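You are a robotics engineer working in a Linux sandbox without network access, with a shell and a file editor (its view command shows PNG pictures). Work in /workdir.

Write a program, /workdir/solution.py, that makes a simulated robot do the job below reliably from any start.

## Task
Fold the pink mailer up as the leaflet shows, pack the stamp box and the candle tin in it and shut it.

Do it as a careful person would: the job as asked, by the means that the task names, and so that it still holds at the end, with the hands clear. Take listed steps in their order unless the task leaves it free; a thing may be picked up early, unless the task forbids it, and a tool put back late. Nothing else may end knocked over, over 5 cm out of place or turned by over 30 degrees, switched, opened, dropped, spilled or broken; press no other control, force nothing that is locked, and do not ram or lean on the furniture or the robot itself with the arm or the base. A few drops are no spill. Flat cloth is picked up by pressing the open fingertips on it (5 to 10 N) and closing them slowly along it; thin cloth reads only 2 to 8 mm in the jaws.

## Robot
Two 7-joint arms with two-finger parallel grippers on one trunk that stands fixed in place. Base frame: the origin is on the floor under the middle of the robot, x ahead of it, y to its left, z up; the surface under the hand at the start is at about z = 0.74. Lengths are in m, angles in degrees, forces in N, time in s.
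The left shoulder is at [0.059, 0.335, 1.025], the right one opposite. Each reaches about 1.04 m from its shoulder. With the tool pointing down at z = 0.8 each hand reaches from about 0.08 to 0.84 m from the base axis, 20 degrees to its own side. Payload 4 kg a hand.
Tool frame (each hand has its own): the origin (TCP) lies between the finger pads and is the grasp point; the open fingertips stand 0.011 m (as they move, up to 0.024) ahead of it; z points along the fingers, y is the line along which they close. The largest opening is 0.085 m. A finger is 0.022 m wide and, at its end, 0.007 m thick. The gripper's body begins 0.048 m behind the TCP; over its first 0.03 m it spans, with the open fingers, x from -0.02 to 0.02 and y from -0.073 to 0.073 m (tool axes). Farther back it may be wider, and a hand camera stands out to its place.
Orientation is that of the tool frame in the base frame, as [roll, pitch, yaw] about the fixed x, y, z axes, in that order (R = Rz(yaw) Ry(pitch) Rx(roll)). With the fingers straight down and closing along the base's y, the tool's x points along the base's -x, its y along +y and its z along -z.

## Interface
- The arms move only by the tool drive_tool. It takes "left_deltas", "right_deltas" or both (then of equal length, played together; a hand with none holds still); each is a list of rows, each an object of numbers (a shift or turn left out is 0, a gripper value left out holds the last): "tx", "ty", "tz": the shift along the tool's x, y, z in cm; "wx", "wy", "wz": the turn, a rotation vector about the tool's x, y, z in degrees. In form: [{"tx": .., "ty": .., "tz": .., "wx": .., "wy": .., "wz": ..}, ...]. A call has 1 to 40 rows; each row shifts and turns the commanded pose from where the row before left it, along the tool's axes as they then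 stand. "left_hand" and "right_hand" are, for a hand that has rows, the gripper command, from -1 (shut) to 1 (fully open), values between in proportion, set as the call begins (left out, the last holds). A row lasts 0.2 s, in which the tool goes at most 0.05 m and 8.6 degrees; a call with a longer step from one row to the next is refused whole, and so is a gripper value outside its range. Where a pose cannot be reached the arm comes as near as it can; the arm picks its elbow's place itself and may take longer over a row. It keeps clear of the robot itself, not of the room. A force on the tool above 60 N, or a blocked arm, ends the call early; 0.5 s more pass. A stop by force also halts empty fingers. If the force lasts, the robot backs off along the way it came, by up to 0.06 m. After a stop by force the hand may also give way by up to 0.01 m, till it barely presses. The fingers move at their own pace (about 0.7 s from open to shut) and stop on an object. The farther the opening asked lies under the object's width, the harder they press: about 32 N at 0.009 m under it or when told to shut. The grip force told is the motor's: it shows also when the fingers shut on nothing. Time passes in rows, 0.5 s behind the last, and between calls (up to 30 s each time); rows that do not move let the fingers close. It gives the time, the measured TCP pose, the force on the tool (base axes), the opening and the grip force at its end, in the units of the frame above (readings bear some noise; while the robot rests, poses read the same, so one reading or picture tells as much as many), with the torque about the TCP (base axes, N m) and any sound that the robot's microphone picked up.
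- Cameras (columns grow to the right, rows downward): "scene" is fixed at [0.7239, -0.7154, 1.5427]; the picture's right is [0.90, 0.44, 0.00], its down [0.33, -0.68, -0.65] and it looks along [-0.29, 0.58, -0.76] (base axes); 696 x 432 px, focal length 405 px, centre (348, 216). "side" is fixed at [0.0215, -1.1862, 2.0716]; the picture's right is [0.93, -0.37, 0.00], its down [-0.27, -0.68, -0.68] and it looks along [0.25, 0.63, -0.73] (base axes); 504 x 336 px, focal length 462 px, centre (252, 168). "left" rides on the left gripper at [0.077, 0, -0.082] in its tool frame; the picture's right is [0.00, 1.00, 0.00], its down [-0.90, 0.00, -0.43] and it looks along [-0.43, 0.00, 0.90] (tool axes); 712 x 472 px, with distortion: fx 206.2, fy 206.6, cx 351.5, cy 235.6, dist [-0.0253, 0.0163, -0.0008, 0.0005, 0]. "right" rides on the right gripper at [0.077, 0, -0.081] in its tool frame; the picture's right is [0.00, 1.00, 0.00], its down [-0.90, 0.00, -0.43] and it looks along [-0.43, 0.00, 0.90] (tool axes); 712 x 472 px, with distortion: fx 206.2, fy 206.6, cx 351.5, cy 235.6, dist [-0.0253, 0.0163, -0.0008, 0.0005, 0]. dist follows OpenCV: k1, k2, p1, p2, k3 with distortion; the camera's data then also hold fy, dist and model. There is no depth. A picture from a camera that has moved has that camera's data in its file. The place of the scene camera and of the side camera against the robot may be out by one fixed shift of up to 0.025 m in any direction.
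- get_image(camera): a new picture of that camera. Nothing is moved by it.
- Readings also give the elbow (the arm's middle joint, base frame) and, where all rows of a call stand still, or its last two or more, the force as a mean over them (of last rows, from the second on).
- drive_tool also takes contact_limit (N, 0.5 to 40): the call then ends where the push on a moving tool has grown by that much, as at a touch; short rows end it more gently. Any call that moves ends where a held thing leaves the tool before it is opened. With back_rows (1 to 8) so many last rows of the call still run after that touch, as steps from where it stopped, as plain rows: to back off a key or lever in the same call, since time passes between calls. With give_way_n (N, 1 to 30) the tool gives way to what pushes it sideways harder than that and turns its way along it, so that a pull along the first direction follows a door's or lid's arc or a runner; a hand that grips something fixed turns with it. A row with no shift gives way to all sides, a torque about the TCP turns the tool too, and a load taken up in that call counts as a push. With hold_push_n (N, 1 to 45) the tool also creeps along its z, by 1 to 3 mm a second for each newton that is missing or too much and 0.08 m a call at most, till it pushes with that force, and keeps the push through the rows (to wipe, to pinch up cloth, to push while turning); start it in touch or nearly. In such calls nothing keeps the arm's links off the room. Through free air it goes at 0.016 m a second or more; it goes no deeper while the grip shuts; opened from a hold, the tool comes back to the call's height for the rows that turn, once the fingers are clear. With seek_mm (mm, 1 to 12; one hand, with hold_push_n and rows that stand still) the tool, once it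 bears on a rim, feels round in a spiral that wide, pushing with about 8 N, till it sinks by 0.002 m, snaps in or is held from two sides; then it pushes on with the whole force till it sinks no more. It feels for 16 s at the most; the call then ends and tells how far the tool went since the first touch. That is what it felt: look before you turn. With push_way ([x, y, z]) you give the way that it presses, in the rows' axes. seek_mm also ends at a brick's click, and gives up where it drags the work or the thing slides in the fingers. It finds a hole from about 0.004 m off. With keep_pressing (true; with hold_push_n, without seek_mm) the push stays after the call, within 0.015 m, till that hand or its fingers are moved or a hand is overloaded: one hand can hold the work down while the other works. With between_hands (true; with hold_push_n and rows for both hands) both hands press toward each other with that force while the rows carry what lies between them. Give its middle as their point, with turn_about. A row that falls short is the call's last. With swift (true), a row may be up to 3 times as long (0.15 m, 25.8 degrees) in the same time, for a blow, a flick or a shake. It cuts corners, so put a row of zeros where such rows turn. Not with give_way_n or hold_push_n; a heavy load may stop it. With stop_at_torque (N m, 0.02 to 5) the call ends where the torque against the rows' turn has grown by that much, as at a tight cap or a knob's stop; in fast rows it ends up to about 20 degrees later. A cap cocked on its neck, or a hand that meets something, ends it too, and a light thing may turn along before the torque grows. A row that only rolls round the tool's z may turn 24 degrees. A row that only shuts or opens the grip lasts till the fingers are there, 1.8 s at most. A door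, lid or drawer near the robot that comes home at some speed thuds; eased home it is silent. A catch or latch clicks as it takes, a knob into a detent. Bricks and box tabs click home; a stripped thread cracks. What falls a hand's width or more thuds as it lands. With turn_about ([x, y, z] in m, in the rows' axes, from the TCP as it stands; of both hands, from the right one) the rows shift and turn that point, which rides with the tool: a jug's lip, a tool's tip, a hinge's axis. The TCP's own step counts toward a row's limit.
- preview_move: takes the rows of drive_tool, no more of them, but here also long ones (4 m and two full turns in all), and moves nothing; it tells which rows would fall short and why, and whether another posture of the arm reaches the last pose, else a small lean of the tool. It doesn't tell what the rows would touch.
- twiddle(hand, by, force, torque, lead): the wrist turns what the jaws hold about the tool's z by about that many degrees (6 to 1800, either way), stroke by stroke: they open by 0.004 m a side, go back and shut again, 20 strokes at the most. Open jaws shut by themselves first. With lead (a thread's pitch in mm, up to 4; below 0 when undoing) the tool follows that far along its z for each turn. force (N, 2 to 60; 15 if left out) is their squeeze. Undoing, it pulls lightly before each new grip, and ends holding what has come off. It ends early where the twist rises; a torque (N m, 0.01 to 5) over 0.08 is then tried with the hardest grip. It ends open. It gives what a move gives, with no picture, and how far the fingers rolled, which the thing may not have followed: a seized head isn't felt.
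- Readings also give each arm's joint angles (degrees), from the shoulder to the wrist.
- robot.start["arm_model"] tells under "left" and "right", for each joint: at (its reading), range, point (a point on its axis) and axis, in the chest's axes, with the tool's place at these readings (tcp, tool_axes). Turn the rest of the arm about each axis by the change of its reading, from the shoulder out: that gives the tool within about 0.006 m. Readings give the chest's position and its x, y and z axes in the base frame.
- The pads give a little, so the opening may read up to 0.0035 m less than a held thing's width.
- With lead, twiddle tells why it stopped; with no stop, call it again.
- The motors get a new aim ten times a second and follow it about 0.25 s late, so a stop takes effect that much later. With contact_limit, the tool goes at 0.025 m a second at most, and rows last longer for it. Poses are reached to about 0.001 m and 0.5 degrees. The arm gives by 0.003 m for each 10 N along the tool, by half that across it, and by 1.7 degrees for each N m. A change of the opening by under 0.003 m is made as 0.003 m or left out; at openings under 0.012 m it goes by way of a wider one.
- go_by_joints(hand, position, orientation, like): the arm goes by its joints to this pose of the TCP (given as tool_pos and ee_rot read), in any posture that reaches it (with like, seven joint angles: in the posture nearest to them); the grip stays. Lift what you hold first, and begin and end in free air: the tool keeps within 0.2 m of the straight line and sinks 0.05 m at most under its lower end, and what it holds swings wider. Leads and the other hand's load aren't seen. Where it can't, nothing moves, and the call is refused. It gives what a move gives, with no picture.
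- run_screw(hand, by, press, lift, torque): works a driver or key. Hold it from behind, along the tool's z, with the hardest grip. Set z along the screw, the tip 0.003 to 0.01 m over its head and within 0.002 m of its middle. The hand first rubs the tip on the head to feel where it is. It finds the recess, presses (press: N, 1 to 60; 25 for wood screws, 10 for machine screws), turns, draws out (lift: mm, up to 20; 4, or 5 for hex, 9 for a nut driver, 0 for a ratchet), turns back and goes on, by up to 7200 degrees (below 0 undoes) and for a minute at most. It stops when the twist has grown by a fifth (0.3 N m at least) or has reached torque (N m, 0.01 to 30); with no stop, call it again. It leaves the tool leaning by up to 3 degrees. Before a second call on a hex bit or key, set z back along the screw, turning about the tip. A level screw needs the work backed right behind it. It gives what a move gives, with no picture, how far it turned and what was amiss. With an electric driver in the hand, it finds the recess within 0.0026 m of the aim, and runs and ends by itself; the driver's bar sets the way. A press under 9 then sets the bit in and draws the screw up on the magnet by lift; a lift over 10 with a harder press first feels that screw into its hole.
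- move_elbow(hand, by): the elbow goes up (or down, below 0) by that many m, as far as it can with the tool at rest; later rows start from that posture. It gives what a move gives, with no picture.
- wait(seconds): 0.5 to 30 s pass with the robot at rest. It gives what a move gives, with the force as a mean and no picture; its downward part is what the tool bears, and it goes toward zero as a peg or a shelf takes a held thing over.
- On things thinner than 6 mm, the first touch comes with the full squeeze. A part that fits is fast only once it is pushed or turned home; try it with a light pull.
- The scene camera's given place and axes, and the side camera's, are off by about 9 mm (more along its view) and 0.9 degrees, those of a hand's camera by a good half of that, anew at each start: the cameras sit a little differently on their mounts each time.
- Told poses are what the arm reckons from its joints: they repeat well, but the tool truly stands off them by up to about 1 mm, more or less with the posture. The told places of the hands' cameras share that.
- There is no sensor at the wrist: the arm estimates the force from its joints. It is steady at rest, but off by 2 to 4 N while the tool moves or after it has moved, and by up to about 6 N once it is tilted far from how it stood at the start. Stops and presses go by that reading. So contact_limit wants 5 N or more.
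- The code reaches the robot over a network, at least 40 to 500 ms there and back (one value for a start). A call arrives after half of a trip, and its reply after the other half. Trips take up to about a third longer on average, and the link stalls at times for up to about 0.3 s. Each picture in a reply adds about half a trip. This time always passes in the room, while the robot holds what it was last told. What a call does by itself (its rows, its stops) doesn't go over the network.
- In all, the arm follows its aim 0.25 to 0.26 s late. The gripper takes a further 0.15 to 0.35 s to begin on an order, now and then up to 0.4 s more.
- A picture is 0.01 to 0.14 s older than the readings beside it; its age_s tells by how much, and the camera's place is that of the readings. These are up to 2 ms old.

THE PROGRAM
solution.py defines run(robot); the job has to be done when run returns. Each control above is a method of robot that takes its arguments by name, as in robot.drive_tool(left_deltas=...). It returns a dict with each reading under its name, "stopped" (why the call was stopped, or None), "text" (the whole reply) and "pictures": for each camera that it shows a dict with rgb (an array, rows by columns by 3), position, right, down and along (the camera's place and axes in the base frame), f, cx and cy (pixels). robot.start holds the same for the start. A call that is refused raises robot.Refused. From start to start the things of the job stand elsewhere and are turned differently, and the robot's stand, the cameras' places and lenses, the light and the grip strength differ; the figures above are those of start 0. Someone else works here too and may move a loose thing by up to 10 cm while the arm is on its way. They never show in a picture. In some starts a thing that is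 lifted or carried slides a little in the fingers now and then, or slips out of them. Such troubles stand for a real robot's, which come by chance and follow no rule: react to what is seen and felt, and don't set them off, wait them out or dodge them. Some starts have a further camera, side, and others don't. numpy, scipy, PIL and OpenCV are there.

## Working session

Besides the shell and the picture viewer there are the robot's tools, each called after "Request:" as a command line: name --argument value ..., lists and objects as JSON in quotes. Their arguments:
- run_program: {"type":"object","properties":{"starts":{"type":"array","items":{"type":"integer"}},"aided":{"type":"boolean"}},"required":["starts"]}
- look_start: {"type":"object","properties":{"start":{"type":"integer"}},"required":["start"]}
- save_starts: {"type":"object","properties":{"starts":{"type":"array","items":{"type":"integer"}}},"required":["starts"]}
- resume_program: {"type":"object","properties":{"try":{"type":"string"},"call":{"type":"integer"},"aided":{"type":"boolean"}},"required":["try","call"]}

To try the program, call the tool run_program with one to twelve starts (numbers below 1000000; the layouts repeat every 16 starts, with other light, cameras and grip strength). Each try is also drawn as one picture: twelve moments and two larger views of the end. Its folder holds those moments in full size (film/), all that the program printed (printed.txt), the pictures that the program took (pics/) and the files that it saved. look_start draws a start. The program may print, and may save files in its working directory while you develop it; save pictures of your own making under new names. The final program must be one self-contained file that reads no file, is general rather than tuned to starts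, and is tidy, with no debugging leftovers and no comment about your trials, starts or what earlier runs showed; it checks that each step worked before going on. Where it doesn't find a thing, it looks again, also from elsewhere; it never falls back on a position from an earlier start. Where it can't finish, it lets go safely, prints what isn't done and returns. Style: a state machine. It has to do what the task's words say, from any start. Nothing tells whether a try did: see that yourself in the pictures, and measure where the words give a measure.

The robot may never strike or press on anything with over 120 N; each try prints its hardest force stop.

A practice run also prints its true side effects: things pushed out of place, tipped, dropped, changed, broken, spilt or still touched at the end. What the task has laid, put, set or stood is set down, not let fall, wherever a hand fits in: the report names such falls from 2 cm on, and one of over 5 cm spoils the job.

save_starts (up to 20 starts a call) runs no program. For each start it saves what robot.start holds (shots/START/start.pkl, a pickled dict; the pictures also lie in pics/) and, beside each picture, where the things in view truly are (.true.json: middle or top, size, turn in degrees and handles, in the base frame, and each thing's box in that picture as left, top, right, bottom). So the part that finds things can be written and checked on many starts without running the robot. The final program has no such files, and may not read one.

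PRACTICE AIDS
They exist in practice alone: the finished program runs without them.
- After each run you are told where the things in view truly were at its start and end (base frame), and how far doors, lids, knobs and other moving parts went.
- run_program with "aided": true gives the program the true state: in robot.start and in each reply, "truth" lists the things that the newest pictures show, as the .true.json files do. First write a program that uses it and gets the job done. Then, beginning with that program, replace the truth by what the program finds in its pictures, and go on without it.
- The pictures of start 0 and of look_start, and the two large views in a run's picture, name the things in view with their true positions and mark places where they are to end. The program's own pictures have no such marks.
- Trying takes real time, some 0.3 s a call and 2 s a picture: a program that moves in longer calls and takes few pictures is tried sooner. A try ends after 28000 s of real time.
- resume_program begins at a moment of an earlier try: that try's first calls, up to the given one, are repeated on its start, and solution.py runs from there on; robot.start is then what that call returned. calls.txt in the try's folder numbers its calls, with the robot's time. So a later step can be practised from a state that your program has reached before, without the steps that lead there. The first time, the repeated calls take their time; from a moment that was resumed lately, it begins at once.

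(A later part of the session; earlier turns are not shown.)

Request:
run_program --starts '[0,1,2,3,4,5,6,7]' --aided true

```text
start 0: the program crashed; ended at 51 s after 21 calls; force stops 0; side effects: none; picture: runs/036_start0/film.png
truly, at the start (base frame, m): pink mailer middle [0.541, -0.041, 0.741], turned -126.0 degrees; stamp box middle [0.538, -0.492, 0.751], turned 23.0 degrees; pink mailer inside top [0.544, -0.044, 0.743], turned -126.0 degrees; candle tin middle [0.422, 0.251, 0.753], turned 154.0 degrees; pink mailer left front ear middle [0.541, 0.098, 0.741], turned to -0.0 degrees (shut 90.0, open 0.0); pink mailer right lid wing middle [0.611, -0.223, 0.741], turned to 0.0 degrees (shut 90.0, open 0.0); pink mailer right back ear middle [0.54, -0.18, 0.741], turned to 0.0 degrees (shut 90.0, open 0.0); pink mailer right inner wall middle [0.426, -0.198, 0.741], turned to -0.0 degrees (shut 90.0, open 0.0); pink mailer right wall top middle [0.446, -0.17, 0.741], turned to -0.0 degrees (shut 90.0, open 0.0); pink mailer left wall top middle [0.635, 0.088, 0.741], turned to -0.0 degrees (shut 90.0, open 0.0); pink mailer left inner wall middle [0.655, 0.115, 0.741], turned to -0.0 degrees (shut 90.0, open 0.0); pink mailer left outer wall middle [0.614, 0.06, 0.741], turned to -0.0 degrees (shut 90.0, open 0.0); pink mailer right outer wall middle [0.467, -0.142, 0.741], turned to -0.0 degrees (shut 90.0, open 0.0); pink mailer front wall middle [0.474, 0.007, 0.741], turned to 0.0 degrees (shut 90.0, open 0.0); pink mailer lid middle [0.673, -0.138, 0.741], turned to -0.0 degrees (shut 90.0, open 0.0); pink mailer left back ear middle [0.673, 0.001, 0.741], turned to 0.0 degrees (shut 90.0, open 0.0)
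truly, at the end (base frame, m): pink mailer middle [0.541, -0.041, 0.741], turned -126.0 degrees; stamp box middle [0.538, -0.492, 0.751], turned 23.0 degrees; pink mailer inside top [0.544, -0.044, 0.743], turned -126.0 degrees; candle tin middle [0.422, 0.251, 0.753], turned 154.0 degrees; pink mailer left front ear middle [0.541, 0.098, 0.741], turned to -0.0 degrees (shut 90.0, open 0.0); pink mailer right back ear middle [0.54, -0.18, 0.741], turned to 0.0 degrees (shut 90.0, open 0.0); pink mailer back wall middle [0.608, -0.09, 0.741], turned to -0.0 degrees (shut 90.0, open 0.0); pink mailer right outer wall middle [0.467, -0.142, 0.741], turned to -0.0 degrees (shut 90.0, open 0.0); pink mailer left wall top middle [0.635, 0.088, 0.741], turned to -0.0 degrees (shut 90.0, open 0.0); pink mailer left outer wall middle [0.614, 0.06, 0.741], turned to -0.0 degrees (shut 90.0, open 0.0); pink mailer left inner wall middle [0.655, 0.115, 0.741], turned to -0.0 degrees (shut 90.0, open 0.0); pink mailer right lid wing middle [0.611, -0.223, 0.741], turned to 0.0 degrees (shut 90.0, open 0.0); pink mailer right wall top middle [0.446, -0.17, 0.741], turned to -0.0 degrees (shut 90.0, open 0.0); pink mailer lid middle [0.673, -0.138, 0.741], turned to -0.0 degrees (shut 90.0, open 0.0); pink mailer right inner wall middle [0.426, -0.198, 0.741], turned to -0.0 degrees (shut 90.0, open 0.0); pink mailer front wall middle [0.474, 0.007, 0.741], turned to 0.0 degrees (shut 90.0, open 0.0)
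truly, parts that move: pink mailer left front ear turns from 90 (shut) to 0 (open) degrees: -0 at the start, -0 to -0 on the way, -0 at the end; pink mailer right lid wing turns from 90 (shut) to 0 (open) degrees: 0 at the start, 0 to 0 on the way, 0 at the end; pink mailer right back ear turns from 90 (shut) to 0 (open) degrees: 0 at the start, 0 to 0 on the way, 0 at the end; pink mailer right inner wall turns from 90 (shut) to 0 (open) degrees: -0 at the start, -0 to -0 on the way, -0 at the end; pink mailer right wall top turns from 90 (shut) to 0 (open) degrees: -0 at the start, -0 to -0 on the way, -0 at the end; pink mailer left wall top turns from 90 (shut) to 0 (open) degrees: -0 at the start, -0 to -0 on the way, -0 at the end; pink mailer left inner wall turns from 90 (shut) to 0 (open) degrees: -0 at the start, -0 to -0 on the way, -0 at the end; pink mailer left outer wall turns from 90 (shut) to 0 (open) degrees: -0 at the start, -0 to -0 on the way, -0 at the end
Traceback (most recent call last):
  File "solution.py", line 305, in run
    r.save()
    ~~~~~~^^
  File "solution.py", line 295, in save
    pickle.dump(s.pics,open('data.pkl','wb'))
    ~~~~~~~~~~~^^^^^^^^^^^^^^^^^^^^^^^^^^^^^^
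AttributeError: Can't get local object 'Spy.__getattr__.<locals>.f'

start 1: the program crashed; ended at 51 s after 21 calls; force stops 0; side effects: none; picture: runs/036_start1/film.png
truly, at the start (base frame, m): pink mailer middle [0.435, -0.005, 0.741], turned -168.0 degrees; stamp box middle [0.44, -0.518, 0.751], turned 160.0 degrees; pink mailer inside top [0.436, -0.009, 0.743], turned -168.0 degrees; candle tin middle [0.352, 0.171, 0.753], turned -23.0 degrees; pink mailer tuck flap middle [0.485, -0.242, 0.741], turned to -0.0 degrees (shut 90.0, open 0.0); pink mailer left front ear middle [0.528, 0.098, 0.741], turned to -0.0 degrees (shut 90.0, open 0.0); pink mailer front wall middle [0.418, 0.076, 0.741], turned to 0.0 degrees (shut 90.0, open 0.0); pink mailer lid middle [0.469, -0.166, 0.741], turned to -0.0 degrees (shut 90.0, open 0.0); pink mailer left outer wall middle [0.557, 0.021, 0.741], turned to -0.0 degrees (shut 90.0, open 0.0); pink mailer left wall top middle [0.591, 0.028, 0.741], turned to -0.0 degrees (shut 90.0, open 0.0); pink mailer right lid wing middle [0.366, -0.188, 0.741], turned to 0.0 degrees (shut 90.0, open 0.0); pink mailer left inner wall middle [0.624, 0.035, 0.741], turned to -0.0 degrees (shut 90.0, open 0.0); pink mailer left lid wing middle [0.571, -0.144, 0.741], turned to 0.0 degrees (shut 90.0, open 0.0); pink mailer left back ear middle [0.562, -0.062, 0.741], turned to 0.0 degrees (shut 90.0, open 0.0); pink mailer right front ear middle [0.308, 0.051, 0.741], turned to -0.0 degrees (shut 90.0, open 0.0); pink mailer back wall middle [0.452, -0.087, 0.741], turned to -0.0 degrees (shut 90.0, open 0.0)
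truly, at the end (base frame, m): pink mailer middle [0.435, -0.005, 0.741], turned -168.0 degrees; stamp box middle [0.44, -0.518, 0.751], turned 160.0 degrees; pink mailer inside top [0.436, -0.009, 0.743], turned -168.0 degrees; candle tin middle [0.352, 0.171, 0.753], turned -23.0 degrees; pink mailer left lid wing middle [0.571, -0.144, 0.741], turned to 0.0 degrees (shut 90.0, open 0.0); pink mailer left front ear middle [0.528, 0.098, 0.741], turned to -0.0 degrees (shut 90.0, open 0.0); pink mailer left back ear middle [0.562, -0.062, 0.741], turned to 0.0 degrees (shut 90.0, open 0.0); pink mailer lid middle [0.469, -0.166, 0.741], turned to -0.0 degrees (shut 90.0, open 0.0); pink mailer left wall top middle [0.591, 0.028, 0.741], turned to -0.0 degrees (shut 90.0, open 0.0); pink mailer left outer wall middle [0.557, 0.021, 0.741], turned to -0.0 degrees (shut 90.0, open 0.0); pink mailer back wall middle [0.452, -0.087, 0.741], turned to -0.0 degrees (shut 90.0, open 0.0); pink mailer left inner wall middle [0.624, 0.035, 0.741], turned to -0.0 degrees (shut 90.0, open 0.0); pink mailer tuck flap middle [0.485, -0.242, 0.741], turned to -0.0 degrees (shut 90.0, open 0.0); pink mailer front wall middle [0.418, 0.076, 0.741], turned to 0.0 degrees (shut 90.0, open 0.0); pink mailer right lid wing middle [0.366, -0.188, 0.741], turned to 0.0 degrees (shut 90.0, open 0.0); leaflet middle [0.815, 0.012, 0.873], turned -84.0 degrees
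truly, parts that move: pink mailer tuck flap turns from 90 (shut) to 0 (open) degrees: -0 at the start, -0 to -0 on the way, -0 at the end; pink mailer left front ear turns from 90 (shut) to 0 (open) degrees: -0 at the start, -0 to -0 on the way, -0 at the end; pink mailer front wall turns from 90 (shut) to 0 (open) degrees: 0 at the start, 0 to 0 on the way, 0 at the end; pink mailer lid turns from 90 (shut) to 0 (open) degrees: -0 at the start, -0 to -0 on the way, -0 at the end; pink mailer left outer wall turns from 90 (shut) to 0 (open) degrees: -0 at the start, -0 to -0 on the way, -0 at the end; pink mailer left wall top turns from 90 (shut) to 0 (open) degrees: -0 at the start, -0 to -0 on the way, -0 at the end; pink mailer right lid wing turns from 90 (shut) to 0 (open) degrees: 0 at the start, 0 to 0 on the way, 0 at the end; pink mailer left inner wall turns from 90 (shut) to 0 (open) degrees: -0 at the start, -0 to -0 on the way, -0 at the end
Traceback (most recent call last):
  File "solution.py", line 305, in run
    r.save()
    ~~~~~~^^
  File "solution.py", line 295, in save
    pickle.dump(s.pics,open('data.pkl','wb'))
    ~~~~~~~~~~~^^^^^^^^^^^^^^^^^^^^^^^^^^^^^^
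AttributeError: Can't get local object 'Spy.__getattr__.<locals>.f'

start 2: the program crashed; ended at 61 s after 21 calls; force stops 0; side effects: none; picture: runs/036_start2/film.png
truly, at the start (base frame, m): pink mailer middle [0.428, 0.06, 0.741], turned -35.0 degrees; stamp box middle [0.454, -0.33, 0.751], turned -64.0 degrees; pink mailer inside top [0.43, 0.063, 0.743], turned -35.0 degrees; candle tin middle [0.367, 0.279, 0.753], turned -53.0 degrees; pink mailer tuck flap middle [0.565, 0.26, 0.741], turned to -0.0 degrees (shut 90.0, open 0.0); pink mailer left lid wing middle [0.435, 0.255, 0.741], turned to 0.0 degrees (shut 90.0, open 0.0); pink mailer lid middle [0.521, 0.196, 0.741], turned to -0.0 degrees (shut 90.0, open 0.0); pink mailer right front ear middle [0.475, -0.071, 0.741], turned to -0.0 degrees (shut 90.0, open 0.0); pink mailer left back ear middle [0.382, 0.191, 0.741], turned to 0.0 degrees (shut 90.0, open 0.0); pink mailer back wall middle [0.475, 0.129, 0.741], turned to -0.0 degrees (shut 90.0, open 0.0); pink mailer front wall middle [0.381, -0.008, 0.741], turned to 0.0 degrees (shut 90.0, open 0.0); pink mailer right lid wing middle [0.608, 0.136, 0.741], turned to 0.0 degrees (shut 90.0, open 0.0); pink mailer right outer wall middle [0.531, -0.011, 0.741], turned to -0.0 degrees (shut 90.0, open 0.0); pink mailer right wall top middle [0.56, -0.03, 0.741], turned to -0.0 degrees (shut 90.0, open 0.0); pink mailer right inner wall middle [0.588, -0.05, 0.741], turned to -0.0 degrees (shut 90.0, open 0.0); pink mailer right back ear middle [0.567, 0.064, 0.741], turned to 0.0 degrees (shut 90.0, open 0.0)
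truly, at the end (base frame, m): pink mailer middle [0.428, 0.06, 0.741], turned -35.0 degrees; stamp box middle [0.454, -0.33, 0.751], turned -64.0 degrees; pink mailer inside top [0.43, 0.063, 0.743], turned -35.0 degrees; candle tin middle [0.367, 0.279, 0.753], turned -53.0 degrees; pink mailer right lid wing middle [0.608, 0.136, 0.741], turned to 0.0 degrees (shut 90.0, open 0.0); pink mailer right back ear middle [0.567, 0.064, 0.741], turned to 0.0 degrees (shut 90.0, open 0.0); pink mailer lid middle [0.521, 0.196, 0.741], turned to -0.0 degrees (shut 90.0, open 0.0); pink mailer back wall middle [0.475, 0.129, 0.741], turned to -0.0 degrees (shut 90.0, open 0.0); pink mailer right inner wall middle [0.588, -0.05, 0.741], turned to -0.0 degrees (shut 90.0, open 0.0); pink mailer right front ear middle [0.475, -0.071, 0.741], turned to -0.0 degrees (shut 90.0, open 0.0); pink mailer right wall top middle [0.56, -0.03, 0.741], turned to -0.0 degrees (shut 90.0, open 0.0); pink mailer right outer wall middle [0.531, -0.011, 0.741], turned to -0.0 degrees (shut 90.0, open 0.0); pink mailer tuck flap middle [0.565, 0.26, 0.741], turned to -0.0 degrees (shut 90.0, open 0.0); pink mailer left lid wing middle [0.435, 0.255, 0.741], turned to 0.0 degrees (shut 90.0, open 0.0); pink mailer left back ear middle [0.382, 0.191, 0.741], turned to 0.0 degrees (shut 90.0, open 0.0); leaflet middle [0.846, 0.104, 0.873], turned -92.0 degrees
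truly, parts that move: pink mailer tuck flap turns from 90 (shut) to 0 (open) degrees: -0 at the start, -0 to -0 on the way, -0 at the end; pink mailer left lid wing turns from 90 (shut) to 0 (open) degrees: 0 at the start, 0 to 0 on the way, 0 at the end; pink mailer lid turns from 90 (shut) to 0 (open) degrees: -0 at the start, -0 to -0 on the way, -0 at the end; pink mailer right front ear turns from 90 (shut) to 0 (open) degrees: -0 at the start, -0 to -0 on the way, -0 at the end; pink mailer left back ear turns from 90 (shut) to 0 (open) degrees: 0 at the start, 0 to 0 on the way, 0 at the end; pink mailer back wall turns from 90 (shut) to 0 (open) degrees: -0 at the start, -0 to -0 on the way, -0 at the end; pink mailer front wall turns from 90 (shut) to 0 (open) degrees: 0 at the start, 0 to 0 on the way, 0 at the end; pink mailer right lid wing turns from 90 (shut) to 0 (open) degrees: 0 at the start, 0 to 0 on the way, 0 at the end
Traceback (most recent call last):
  File "solution.py", line 305, in run
    r.save()
    ~~~~~~^^
  File "solution.py", line 295, in save
    pickle.dump(s.pics,open('data.pkl','wb'))
    ~~~~~~~~~~~^^^^^^^^^^^^^^^^^^^^^^^^^^^^^^
AttributeError: Can't get local object 'Spy.__getattr__.<locals>.f'

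start 3: the program crashed; ended at 63 s after 21 calls; force stops 0; side effects: none; picture: runs/036_start3/film.png
truly, at the start (base frame, m): pink mailer middle [0.401, 0.022, 0.741], turned -130.0 degrees; stamp box middle [0.559, -0.287, 0.751], turned 130.0 degrees; pink mailer inside top [0.404, 0.019, 0.743], turned -130.0 degrees; candle tin middle [0.437, 0.236, 0.753], turned 149.0 degrees; pink mailer left inner wall middle [0.525, 0.171, 0.741], turned to -0.0 degrees (shut 90.0, open 0.0); pink mailer left wall top middle [0.504, 0.145, 0.741], turned to -0.0 degrees (shut 90.0, open 0.0); pink mailer left front ear middle [0.411, 0.161, 0.741], turned to -0.0 degrees (shut 90.0, open 0.0); pink mailer left outer wall middle [0.481, 0.118, 0.741], turned to -0.0 degrees (shut 90.0, open 0.0); pink mailer right lid wing middle [0.46, -0.164, 0.741], turned to 0.0 degrees (shut 90.0, open 0.0); pink mailer left back ear middle [0.536, 0.056, 0.741], turned to 0.0 degrees (shut 90.0, open 0.0); pink mailer tuck flap middle [0.587, -0.133, 0.741], turned to -0.0 degrees (shut 90.0, open 0.0); pink mailer lid middle [0.528, -0.083, 0.741], turned to -0.0 degrees (shut 90.0, open 0.0); pink mailer right back ear middle [0.392, -0.117, 0.741], turned to 0.0 degrees (shut 90.0, open 0.0); pink mailer front wall middle [0.338, 0.075, 0.741], turned to 0.0 degrees (shut 90.0, open 0.0); pink mailer back wall middle [0.465, -0.031, 0.741], turned to -0.0 degrees (shut 90.0, open 0.0); pink mailer left lid wing middle [0.595, -0.003, 0.741], turned to 0.0 degrees (shut 90.0, open 0.0)
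truly, at the end (base frame, m): pink mailer middle [0.401, 0.022, 0.741], turned -130.0 degrees; stamp box middle [0.559, -0.287, 0.751], turned 130.0 degrees; pink mailer inside top [0.404, 0.019, 0.743], turned -130.0 degrees; candle tin middle [0.437, 0.236, 0.753], turned 149.0 degrees; pink mailer tuck flap middle [0.587, -0.133, 0.741], turned to -0.0 degrees (shut 90.0, open 0.0); pink mailer left inner wall middle [0.525, 0.171, 0.741], turned to -0.0 degrees (shut 90.0, open 0.0); pink mailer left wall top middle [0.504, 0.145, 0.741], turned to -0.0 degrees (shut 90.0, open 0.0); pink mailer lid middle [0.528, -0.083, 0.741], turned to -0.0 degrees (shut 90.0, open 0.0); pink mailer left outer wall middle [0.481, 0.118, 0.741], turned to -0.0 degrees (shut 90.0, open 0.0); pink mailer left back ear middle [0.536, 0.056, 0.741], turned to 0.0 degrees (shut 90.0, open 0.0); pink mailer right lid wing middle [0.46, -0.164, 0.741], turned to 0.0 degrees (shut 90.0, open 0.0); pink mailer back wall middle [0.465, -0.031, 0.741], turned to -0.0 degrees (shut 90.0, open 0.0); pink mailer left lid wing middle [0.595, -0.003, 0.741], turned to 0.0 degrees (shut 90.0, open 0.0); pink mailer left front ear middle [0.411, 0.161, 0.741], turned to -0.0 degrees (shut 90.0, open 0.0); leaflet middle [0.811, -0.113, 0.873], turned -87.0 degrees; pink mailer right back ear middle [0.392, -0.117, 0.741], turned to 0.0 degrees (shut 90.0, open 0.0)
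truly, parts that move: pink mailer left inner wall turns from 90 (shut) to 0 (open) degrees: -0 at the start, -0 to -0 on the way, -0 at the end; pink mailer left wall top turns from 90 (shut) to 0 (open) degrees: -0 at the start, -0 to -0 on the way, -0 at the end; pink mailer left front ear turns from 90 (shut) to 0 (open) degrees: -0 at the start, -0 to -0 on the way, -0 at the end; pink mailer left outer wall turns from 90 (shut) to 0 (open) degrees: -0 at the start, -0 to -0 on the way, -0 at the end; pink mailer right lid wing turns from 90 (shut) to 0 (open) degrees: 0 at the start, 0 to 0 on the way, 0 at the end; pink mailer left back ear turns from 90 (shut) to 0 (open) degrees: 0 at the start, 0 to 0 on the way, 0 at the end; pink mailer tuck flap turns from 90 (shut) to 0 (open) degrees: -0 at the start, -0 to -0 on the way, -0 at the end; pink mailer lid turns from 90 (shut) to 0 (open) degrees: -0 at the start, -0 to -0 on the way, -0 at the end
Traceback (most recent call last):
  File "solution.py", line 305, in run
    r.save()
    ~~~~~~^^
  File "solution.py", line 295, in save
    pickle.dump(s.pics,open('data.pkl','wb'))
    ~~~~~~~~~~~^^^^^^^^^^^^^^^^^^^^^^^^^^^^^^
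AttributeError: Can't get local object 'Spy.__getattr__.<locals>.f'

start 4: the program crashed; ended at 61 s after 21 calls; force stops 0; side effects: none; picture: runs/036_start4/film.png
truly, at the start (base frame, m): pink mailer middle [0.443, -0.052, 0.741], turned -134.0 degrees; stamp box middle [0.534, -0.404, 0.751], turned -114.0 degrees; pink mailer inside top [0.446, -0.055, 0.743], turned -134.0 degrees; candle tin middle [0.364, 0.223, 0.753], turned -179.0 degrees; pink mailer left front ear middle [0.463, 0.085, 0.741], turned to -0.0 degrees (shut 90.0, open 0.0); pink mailer left inner wall middle [0.578, 0.087, 0.741], turned to -0.0 degrees (shut 90.0, open 0.0); pink mailer left wall top middle [0.555, 0.062, 0.741], turned to -0.0 degrees (shut 90.0, open 0.0); pink mailer left outer wall middle [0.53, 0.037, 0.741], turned to -0.0 degrees (shut 90.0, open 0.0); pink mailer right lid wing middle [0.488, -0.242, 0.741], turned to 0.0 degrees (shut 90.0, open 0.0); pink mailer left back ear middle [0.58, -0.028, 0.741], turned to 0.0 degrees (shut 90.0, open 0.0); pink mailer front wall middle [0.384, 0.006, 0.741], turned to 0.0 degrees (shut 90.0, open 0.0); pink mailer right back ear middle [0.423, -0.19, 0.741], turned to 0.0 degrees (shut 90.0, open 0.0); pink mailer right inner wall middle [0.308, -0.191, 0.741], turned to -0.0 degrees (shut 90.0, open 0.0); pink mailer right wall top middle [0.332, -0.167, 0.741], turned to -0.0 degrees (shut 90.0, open 0.0); pink mailer right outer wall middle [0.356, -0.142, 0.741], turned to -0.0 degrees (shut 90.0, open 0.0); pink mailer lid middle [0.561, -0.167, 0.741], turned to -0.0 degrees (shut 90.0, open 0.0)
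truly, at the end (base frame, m): pink mailer middle [0.443, -0.052, 0.741], turned -134.0 degrees; stamp box middle [0.534, -0.404, 0.751], turned -114.0 degrees; pink mailer inside top [0.446, -0.055, 0.743], turned -134.0 degrees; candle tin middle [0.364, 0.223, 0.753], turned -179.0 degrees; pink mailer lid middle [0.561, -0.167, 0.741], turned to -0.0 degrees (shut 90.0, open 0.0); pink mailer left inner wall middle [0.578, 0.087, 0.741], turned to -0.0 degrees (shut 90.0, open 0.0); pink mailer back wall middle [0.503, -0.11, 0.741], turned to -0.0 degrees (shut 90.0, open 0.0); pink mailer left wall top middle [0.555, 0.062, 0.741], turned to -0.0 degrees (shut 90.0, open 0.0); pink mailer left lid wing middle [0.634, -0.091, 0.741], turned to 0.0 degrees (shut 90.0, open 0.0); pink mailer left outer wall middle [0.53, 0.037, 0.741], turned to -0.0 degrees (shut 90.0, open 0.0); pink mailer left front ear middle [0.463, 0.085, 0.741], turned to -0.0 degrees (shut 90.0, open 0.0); pink mailer left back ear middle [0.58, -0.028, 0.741], turned to 0.0 degrees (shut 90.0, open 0.0); pink mailer tuck flap middle [0.617, -0.221, 0.741], turned to -0.0 degrees (shut 90.0, open 0.0); pink mailer right lid wing middle [0.488, -0.242, 0.741], turned to 0.0 degrees (shut 90.0, open 0.0); pink mailer right back ear middle [0.423, -0.19, 0.741], turned to 0.0 degrees (shut 90.0, open 0.0); leaflet middle [0.814, -0.148, 0.873], turned -99.0 degrees
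truly, parts that move: pink mailer left front ear turns from 90 (shut) to 0 (open) degrees: -0 at the start, -0 to -0 on the way, -0 at the end; pink mailer left inner wall turns from 90 (shut) to 0 (open) degrees: -0 at the start, -0 to -0 on the way, -0 at the end; pink mailer left wall top turns from 90 (shut) to 0 (open) degrees: -0 at the start, -0 to -0 on the way, -0 at the end; pink mailer left outer wall turns from 90 (shut) to 0 (open) degrees: -0 at the start, -0 to -0 on the way, -0 at the end; pink mailer right lid wing turns from 90 (shut) to 0 (open) degrees: 0 at the start, 0 to 0 on the way, 0 at the end; pink mailer left back ear turns from 90 (shut) to 0 (open) degrees: 0 at the start, 0 to 0 on the way, 0 at the end; pink mailer front wall turns from 90 (shut) to 0 (open) degrees: 0 at the start, 0 to 0 on the way, 0 at the end; pink mailer right back ear turns from 90 (shut) to 0 (open) degrees: 0 at the start, 0 to 0 on the way, 0 at the end
Traceback (most recent call last):
  File "solution.py", line 305, in run
    r.save()
    ~~~~~~^^
  File "solution.py", line 295, in save
    pickle.dump(s.pics,open('data.pkl','wb'))
    ~~~~~~~~~~~^^^^^^^^^^^^^^^^^^^^^^^^^^^^^^
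AttributeError: Can't get local object 'Spy.__getattr__.<locals>.f'

start 5: the program crashed; ended at 62 s after 21 calls; force stops 0; side effects: none; picture: runs/036_start5/film.png
truly, at the start (base frame, m): pink mailer middle [0.484, -0.087, 0.741], turned -39.0 degrees; stamp box middle [0.441, -0.312, 0.751], turned 43.0 degrees; pink mailer inside top [0.487, -0.084, 0.743], turned -39.0 degrees; candle tin middle [0.586, 0.303, 0.753], turned -121.0 degrees; pink mailer right front ear middle [0.521, -0.221, 0.741], turned to -0.0 degrees (shut 90.0, open 0.0); pink mailer front wall middle [0.432, -0.152, 0.741], turned to 0.0 degrees (shut 90.0, open 0.0); pink mailer right outer wall middle [0.582, -0.165, 0.741], turned to -0.0 degrees (shut 90.0, open 0.0); pink mailer right wall top middle [0.609, -0.187, 0.741], turned to -0.0 degrees (shut 90.0, open 0.0); pink mailer right inner wall middle [0.636, -0.208, 0.741], turned to -0.0 degrees (shut 90.0, open 0.0); pink mailer left lid wing middle [0.505, 0.107, 0.741], turned to 0.0 degrees (shut 90.0, open 0.0); pink mailer right back ear middle [0.623, -0.094, 0.741], turned to 0.0 degrees (shut 90.0, open 0.0); pink mailer back wall middle [0.536, -0.022, 0.741], turned to -0.0 degrees (shut 90.0, open 0.0); pink mailer left front ear middle [0.345, -0.08, 0.741], turned to -0.0 degrees (shut 90.0, open 0.0); pink mailer tuck flap middle [0.635, 0.102, 0.741], turned to -0.0 degrees (shut 90.0, open 0.0); pink mailer left back ear middle [0.447, 0.047, 0.741], turned to 0.0 degrees (shut 90.0, open 0.0); pink mailer lid middle [0.587, 0.041, 0.741], turned to -0.0 degrees (shut 90.0, open 0.0)
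truly, at the end (base frame, m): pink mailer middle [0.484, -0.087, 0.741], turned -39.0 degrees; stamp box middle [0.441, -0.312, 0.751], turned 43.0 degrees; pink mailer inside top [0.487, -0.084, 0.743], turned -39.0 degrees; candle tin middle [0.586, 0.303, 0.753], turned -121.0 degrees; pink mailer right outer wall middle [0.582, -0.165, 0.741], turned to -0.0 degrees (shut 90.0, open 0.0); pink mailer left lid wing middle [0.505, 0.107, 0.741], turned to 0.0 degrees (shut 90.0, open 0.0); pink mailer right back ear middle [0.623, -0.094, 0.741], turned to 0.0 degrees (shut 90.0, open 0.0); pink mailer right wall top middle [0.609, -0.187, 0.741], turned to -0.0 degrees (shut 90.0, open 0.0); pink mailer tuck flap middle [0.635, 0.102, 0.741], turned to -0.0 degrees (shut 90.0, open 0.0); pink mailer lid middle [0.587, 0.041, 0.741], turned to -0.0 degrees (shut 90.0, open 0.0); pink mailer right front ear middle [0.521, -0.221, 0.741], turned to -0.0 degrees (shut 90.0, open 0.0); pink mailer back wall middle [0.536, -0.022, 0.741], turned to -0.0 degrees (shut 90.0, open 0.0); pink mailer right inner wall middle [0.636, -0.208, 0.741], turned to -0.0 degrees (shut 90.0, open 0.0); pink mailer front wall middle [0.432, -0.152, 0.741], turned to 0.0 degrees (shut 90.0, open 0.0); pink mailer left back ear middle [0.447, 0.047, 0.741], turned to 0.0 degrees (shut 90.0, open 0.0); pink mailer right lid wing middle [0.669, -0.024, 0.741], turned to 0.0 degrees (shut 90.0, open 0.0)
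truly, parts that move: pink mailer right front ear turns from 90 (shut) to 0 (open) degrees: -0 at the start, -0 to -0 on the way, -0 at the end; pink mailer front wall turns from 90 (shut) to 0 (open) degrees: 0 at the start, 0 to 0 on the way, 0 at the end; pink mailer right outer wall turns from 90 (shut) to 0 (open) degrees: -0 at the start, -0 to -0 on the way, -0 at the end; pink mailer right wall top turns from 90 (shut) to 0 (open) degrees: -0 at the start, -0 to -0 on the way, -0 at the end; pink mailer right inner wall turns from 90 (shut) to 0 (open) degrees: -0 at the start, -0 to -0 on the way, -0 at the end; pink mailer left lid wing turns from 90 (shut) to 0 (open) degrees: 0 at the start, 0 to 0 on the way, 0 at the end; pink mailer right back ear turns from 90 (shut) to 0 (open) degrees: 0 at the start, 0 to 0 on the way, 0 at the end; pink mailer back wall turns from 90 (shut) to 0 (open) degrees: -0 at the start, -0 to -0 on the way, -0 at the end
Traceback (most recent call last):
  File "solution.py", line 305, in run
    r.save()
    ~~~~~~^^
  File "solution.py", line 295, in save
    pickle.dump(s.pics,open('data.pkl','wb'))
    ~~~~~~~~~~~^^^^^^^^^^^^^^^^^^^^^^^^^^^^^^
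AttributeError: Can't get local object 'Spy.__getattr__.<locals>.f'

start 6: the program crashed; ended at 61 s after 21 calls; force stops 0; side effects: none; picture: runs/036_start6/film.png
truly, at the start (base frame, m): pink mailer middle [0.52, 0.1, 0.741], turned -161.0 degrees; stamp box middle [0.475, -0.228, 0.751], turned 135.0 degrees; pink mailer inside top [0.521, 0.096, 0.743], turned -161.0 degrees; candle tin middle [0.485, 0.268, 0.753], turned -172.0 degrees; pink mailer front wall middle [0.493, 0.178, 0.741], turned to 0.0 degrees (shut 90.0, open 0.0); pink mailer right lid wing middle [0.475, -0.09, 0.741], turned to 0.0 degrees (shut 90.0, open 0.0); pink mailer right back ear middle [0.441, -0.015, 0.741], turned to 0.0 degrees (shut 90.0, open 0.0); pink mailer left front ear middle [0.599, 0.214, 0.741], turned to -0.0 degrees (shut 90.0, open 0.0); pink mailer right front ear middle [0.387, 0.139, 0.741], turned to -0.0 degrees (shut 90.0, open 0.0); pink mailer lid middle [0.575, -0.055, 0.741], turned to -0.0 degrees (shut 90.0, open 0.0); pink mailer tuck flap middle [0.6, -0.129, 0.741], turned to -0.0 degrees (shut 90.0, open 0.0); pink mailer back wall middle [0.548, 0.021, 0.741], turned to -0.0 degrees (shut 90.0, open 0.0); pink mailer right outer wall middle [0.402, 0.058, 0.741], turned to -0.0 degrees (shut 90.0, open 0.0); pink mailer right wall top middle [0.369, 0.047, 0.741], turned to -0.0 degrees (shut 90.0, open 0.0); pink mailer right inner wall middle [0.337, 0.035, 0.741], turned to -0.0 degrees (shut 90.0, open 0.0); pink mailer left outer wall middle [0.638, 0.141, 0.741], turned to -0.0 degrees (shut 90.0, open 0.0)
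truly, at the end (base frame, m): pink mailer middle [0.52, 0.1, 0.741], turned -161.0 degrees; stamp box middle [0.475, -0.228, 0.751], turned 135.0 degrees; pink mailer inside top [0.521, 0.096, 0.743], turned -161.0 degrees; candle tin middle [0.485, 0.268, 0.753], turned -172.0 degrees; pink mailer tuck flap middle [0.6, -0.129, 0.741], turned to -0.0 degrees (shut 90.0, open 0.0); pink mailer lid middle [0.575, -0.055, 0.741], turned to -0.0 degrees (shut 90.0, open 0.0); pink mailer front wall middle [0.493, 0.178, 0.741], turned to 0.0 degrees (shut 90.0, open 0.0); pink mailer left outer wall middle [0.638, 0.141, 0.741], turned to -0.0 degrees (shut 90.0, open 0.0); pink mailer right lid wing middle [0.475, -0.09, 0.741], turned to 0.0 degrees (shut 90.0, open 0.0); pink mailer left front ear middle [0.599, 0.214, 0.741], turned to -0.0 degrees (shut 90.0, open 0.0); pink mailer back wall middle [0.548, 0.021, 0.741], turned to -0.0 degrees (shut 90.0, open 0.0); pink mailer left wall top middle [0.671, 0.153, 0.741], turned to -0.0 degrees (shut 90.0, open 0.0); pink mailer left back ear middle [0.653, 0.06, 0.741], turned to 0.0 degrees (shut 90.0, open 0.0); pink mailer left inner wall middle [0.703, 0.164, 0.741], turned to -0.0 degrees (shut 90.0, open 0.0); pink mailer right back ear middle [0.441, -0.015, 0.741], turned to 0.0 degrees (shut 90.0, open 0.0); pink mailer left lid wing middle [0.674, -0.02, 0.741], turned to 0.0 degrees (shut 90.0, open 0.0)
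truly, parts that move: pink mailer front wall turns from 90 (shut) to 0 (open) degrees: 0 at the start, 0 to 0 on the way, 0 at the end; pink mailer right lid wing turns from 90 (shut) to 0 (open) degrees: 0 at the start, 0 to 0 on the way, 0 at the end; pink mailer right back ear turns from 90 (shut) to 0 (open) degrees: 0 at the start, 0 to 0 on the way, 0 at the end; pink mailer left front ear turns from 90 (shut) to 0 (open) degrees: -0 at the start, -0 to -0 on the way, -0 at the end; pink mailer right front ear turns from 90 (shut) to 0 (open) degrees: -0 at the start, -0 to -0 on the way, -0 at the end; pink mailer lid turns from 90 (shut) to 0 (open) degrees: -0 at the start, -0 to -0 on the way, -0 at the end; pink mailer tuck flap turns from 90 (shut) to 0 (open) degrees: -0 at the start, -0 to -0 on the way, -0 at the end; pink mailer back wall turns from 90 (shut) to 0 (open) degrees: -0 at the start, -0 to -0 on the way, -0 at the end
Traceback (most recent call last):
  File "solution.py", line 305, in run
    r.save()
    ~~~~~~^^
  File "solution.py", line 295, in save
    pickle.dump(s.pics,open('data.pkl','wb'))
    ~~~~~~~~~~~^^^^^^^^^^^^^^^^^^^^^^^^^^^^^^
AttributeError: Can't get local object 'Spy.__getattr__.<locals>.f'

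start 7: the program crashed; ended at 49 s after 21 calls; force stops 0; side effects: none; picture: runs/036_start7/film.png
truly, at the start (base frame, m): pink mailer middle [0.481, 0.04, 0.741], turned -74.0 degrees; stamp box middle [0.653, -0.24, 0.751], turned 98.0 degrees; pink mailer inside top [0.485, 0.042, 0.743], turned -74.0 degrees; candle tin middle [0.374, 0.282, 0.753], turned 38.0 degrees; pink mailer left inner wall middle [0.426, 0.226, 0.741], turned to -0.0 degrees (shut 90.0, open 0.0); pink mailer left wall top middle [0.436, 0.194, 0.741], turned to -0.0 degrees (shut 90.0, open 0.0); pink mailer left back ear middle [0.527, 0.171, 0.741], turned to 0.0 degrees (shut 90.0, open 0.0); pink mailer left outer wall middle [0.446, 0.16, 0.741], turned to -0.0 degrees (shut 90.0, open 0.0); pink mailer left lid wing middle [0.609, 0.187, 0.741], turned to 0.0 degrees (shut 90.0, open 0.0); pink mailer left front ear middle [0.371, 0.126, 0.741], turned to -0.0 degrees (shut 90.0, open 0.0); pink mailer back wall middle [0.56, 0.064, 0.741], turned to -0.0 degrees (shut 90.0, open 0.0); pink mailer lid middle [0.639, 0.087, 0.741], turned to -0.0 degrees (shut 90.0, open 0.0); pink mailer tuck flap middle [0.713, 0.109, 0.741], turned to -0.0 degrees (shut 90.0, open 0.0); pink mailer front wall middle [0.401, 0.017, 0.741], turned to 0.0 degrees (shut 90.0, open 0.0)
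truly, at the end (base frame, m): pink mailer middle [0.481, 0.04, 0.741], turned -74.0 degrees; stamp box middle [0.653, -0.24, 0.751], turned 98.0 degrees; pink mailer inside top [0.485, 0.042, 0.743], turned -74.0 degrees; candle tin middle [0.374, 0.282, 0.753], turned 38.0 degrees; pink mailer right inner wall middle [0.535, -0.146, 0.741], turned to -0.0 degrees (shut 90.0, open 0.0); pink mailer right wall top middle [0.526, -0.113, 0.741], turned to -0.0 degrees (shut 90.0, open 0.0); pink mailer left back ear middle [0.527, 0.171, 0.741], turned to 0.0 degrees (shut 90.0, open 0.0); pink mailer right outer wall middle [0.516, -0.079, 0.741], turned to -0.0 degrees (shut 90.0, open 0.0); pink mailer back wall middle [0.56, 0.064, 0.741], turned to -0.0 degrees (shut 90.0, open 0.0); pink mailer left lid wing middle [0.609, 0.187, 0.741], turned to 0.0 degrees (shut 90.0, open 0.0); pink mailer right back ear middle [0.591, -0.045, 0.741], turned to 0.0 degrees (shut 90.0, open 0.0); pink mailer lid middle [0.639, 0.087, 0.741], turned to -0.0 degrees (shut 90.0, open 0.0); pink mailer left outer wall middle [0.446, 0.16, 0.741], turned to -0.0 degrees (shut 90.0, open 0.0); pink mailer right front ear middle [0.434, -0.09, 0.741], turned to -0.0 degrees (shut 90.0, open 0.0); pink mailer left wall top middle [0.436, 0.194, 0.741], turned to -0.0 degrees (shut 90.0, open 0.0); pink mailer left inner wall middle [0.426, 0.226, 0.741], turned to -0.0 degrees (shut 90.0, open 0.0)
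truly, parts that move: pink mailer left inner wall turns from 90 (shut) to 0 (open) degrees: -0 at the start, -0 to -0 on the way, -0 at the end; pink mailer left wall top turns from 90 (shut) to 0 (open) degrees: -0 at the start, -0 to -0 on the way, -0 at the end; pink mailer left back ear turns from 90 (shut) to 0 (open) degrees: 0 at the start, 0 to 0 on the way, 0 at the end; pink mailer left outer wall turns from 90 (shut) to 0 (open) degrees: -0 at the start, -0 to -0 on the way, -0 at the end; pink mailer left lid wing turns from 90 (shut) to 0 (open) degrees: 0 at the start, 0 to 0 on the way, 0 at the end; pink mailer left front ear turns from 90 (shut) to 0 (open) degrees: -0 at the start, -0 to -0 on the way, -0 at the end; pink mailer back wall turns from 90 (shut) to 0 (open) degrees: -0 at the start, -0 to -0 on the way, -0 at the end; pink mailer lid turns from 90 (shut) to 0 (open) degrees: -0 at the start, -0 to -0 on the way, -0 at the end
Traceback (most recent call last):
  File "solution.py", line 305, in run
    r.save()
    ~~~~~~^^
  File "solution.py", line 295, in save
    pickle.dump(s.pics,open('data.pkl','wb'))
    ~~~~~~~~~~~^^^^^^^^^^^^^^^^^^^^^^^^^^^^^^
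AttributeError: Can't get local object 'Spy.__getattr__.<locals>.f'
```

```bash
cd /workdir; d=$(ls -d runs/* | tail -1); cat $d/log.txt; cut -c1-200 $d/trace.txt; cat $d/printed.txt; ls $d
```

```text
[array([553. , 325.8, 323. , -90. ,   0. ,   0. ]), array([305.6, 488.8, 275.5, 270. ,   0. ,  -0. ])]
[170.4 429.9 250.2   0.1  25.   -0.3] [170.4 429.9 250.2]
[170.3 430.1 249.7   0.   25.    0.1] [170.3 430.1 249.7]
[129.6 399.8 249.9  90.1  -0.1  -0. ] [129.6 399.8 249.9]
[129.9 399.9 250.1  90.1   0.2   0.1] [129.9 399.9 250.1]
[219.9 450.1 200.2 180.   -0.2   0. ] [219.9 450.1 200.2]
[220.  450.1 200.2 180.1  -0.1   0.1] [220.  450.1 200.2]
[130.  560.  250.2 269.8   0.2 -15. ] [130.  560.  250.2]
[129.9 559.8 249.6 270.1  -0.1 -15.1] [129.9 559.8 249.6]
[1] 1s  l:[305.7 488.8 275.5] F[-0.9  0.2  0.8] w0.0 j[-42  41 -85  86  41  90 138] r:[553.2 325.4 323.8] F[ 0.1 -0.   0. ] w0.0 j[ -28    5   14   94   -1   81 -138] |  | ([0.481, 0.04], -74.0, 0)  
[2] 4s  r:[329.9 449.7 279.8] F[0.7 0.2 1.7] w0.0 j[ -4  12  -4  93   1  75 -91] |  | ([0.481, 0.04], -74.0, 0)  
[4] 17s  l:[330.1 449.7 279.7] F[-1.5 -0.9  0.1] w0.0 j[ -5  12  -6  93   1  75 -91] |  | ([0.481, 0.04], -74.0, 0)  
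[6] 19s  r:[170.4 429.9 250.2] F[-0.1  1.2 -0.6] w0.0 j[ -9  13 -14 104 -25  63 -83] |  | ([0.481, 0.04], -74.0, 0)  
[8] 21s  l:[170.3 430.1 249.7] F[-0.3  0.2  1.1] w0.0 j[-10  13 -15 104 -24  63 -84] |  | ([0.481, 0.04], -74.0, 0)  
[10] 25s  r:[129.6 399.8 249.9] F[-0.8 -0.4 -1.1] w0.0 j[ 18  15 -16  96   4  70 -35] |  | ([0.481, 0.04], -74.0, 0)  
[12] 28s  l:[129.9 399.9 250.1] F[-0.2  1.2 -0.3] w0.0 j[ 17  15 -17  96   4  70 -35] |  | ([0.481, 0.04], -74.0, 0)  
[14] 34s  r:[219.9 450.1 200.2] F[-0.8 -0.2  1.6] w0.0 j[ -5  20 -28 100  11  62  64] |  | ([0.481, 0.04], -74.0, 0)  
[16] 40s  l:[220.  450.1 200.2] F[ 0.2 -0.2  0.2] w0.0 j[ -7  21 -30 100  12  62  63] |  | ([0.481, 0.04], -74.0, 0)  
[18] 44s  r:[130.  560.  250.2] F[-0.2  0.9  1.1] w0.0 j[ -1  28 -42  85  30  63 133] |  | ([0.481, 0.04], -74.0, 0)  
[20] 49s  l:[129.9 559.8 249.6] F[-0.3 -0.6  0.5] w0.0 j[  0  28 -41  85  30  63 134] |  | ([0.481, 0.04], -74.0, 0)  
Traceback (most recent call last):
  File "solution.py", line 305, in run
    r.save()
    ~~~~~~^^
  File "solution.py", line 295, in save
    pickle.dump(s.pics,open('data.pkl','wb'))
    ~~~~~~~~~~~^^^^^^^^^^^^^^^^^^^^^^^^^^^^^^
AttributeError: Can't get local object 'Spy.__getattr__.<locals>.f'
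calls.txt
data.pkl
film
film.png
log.txt
pics
printed.txt
solution.py
trace.txt
```

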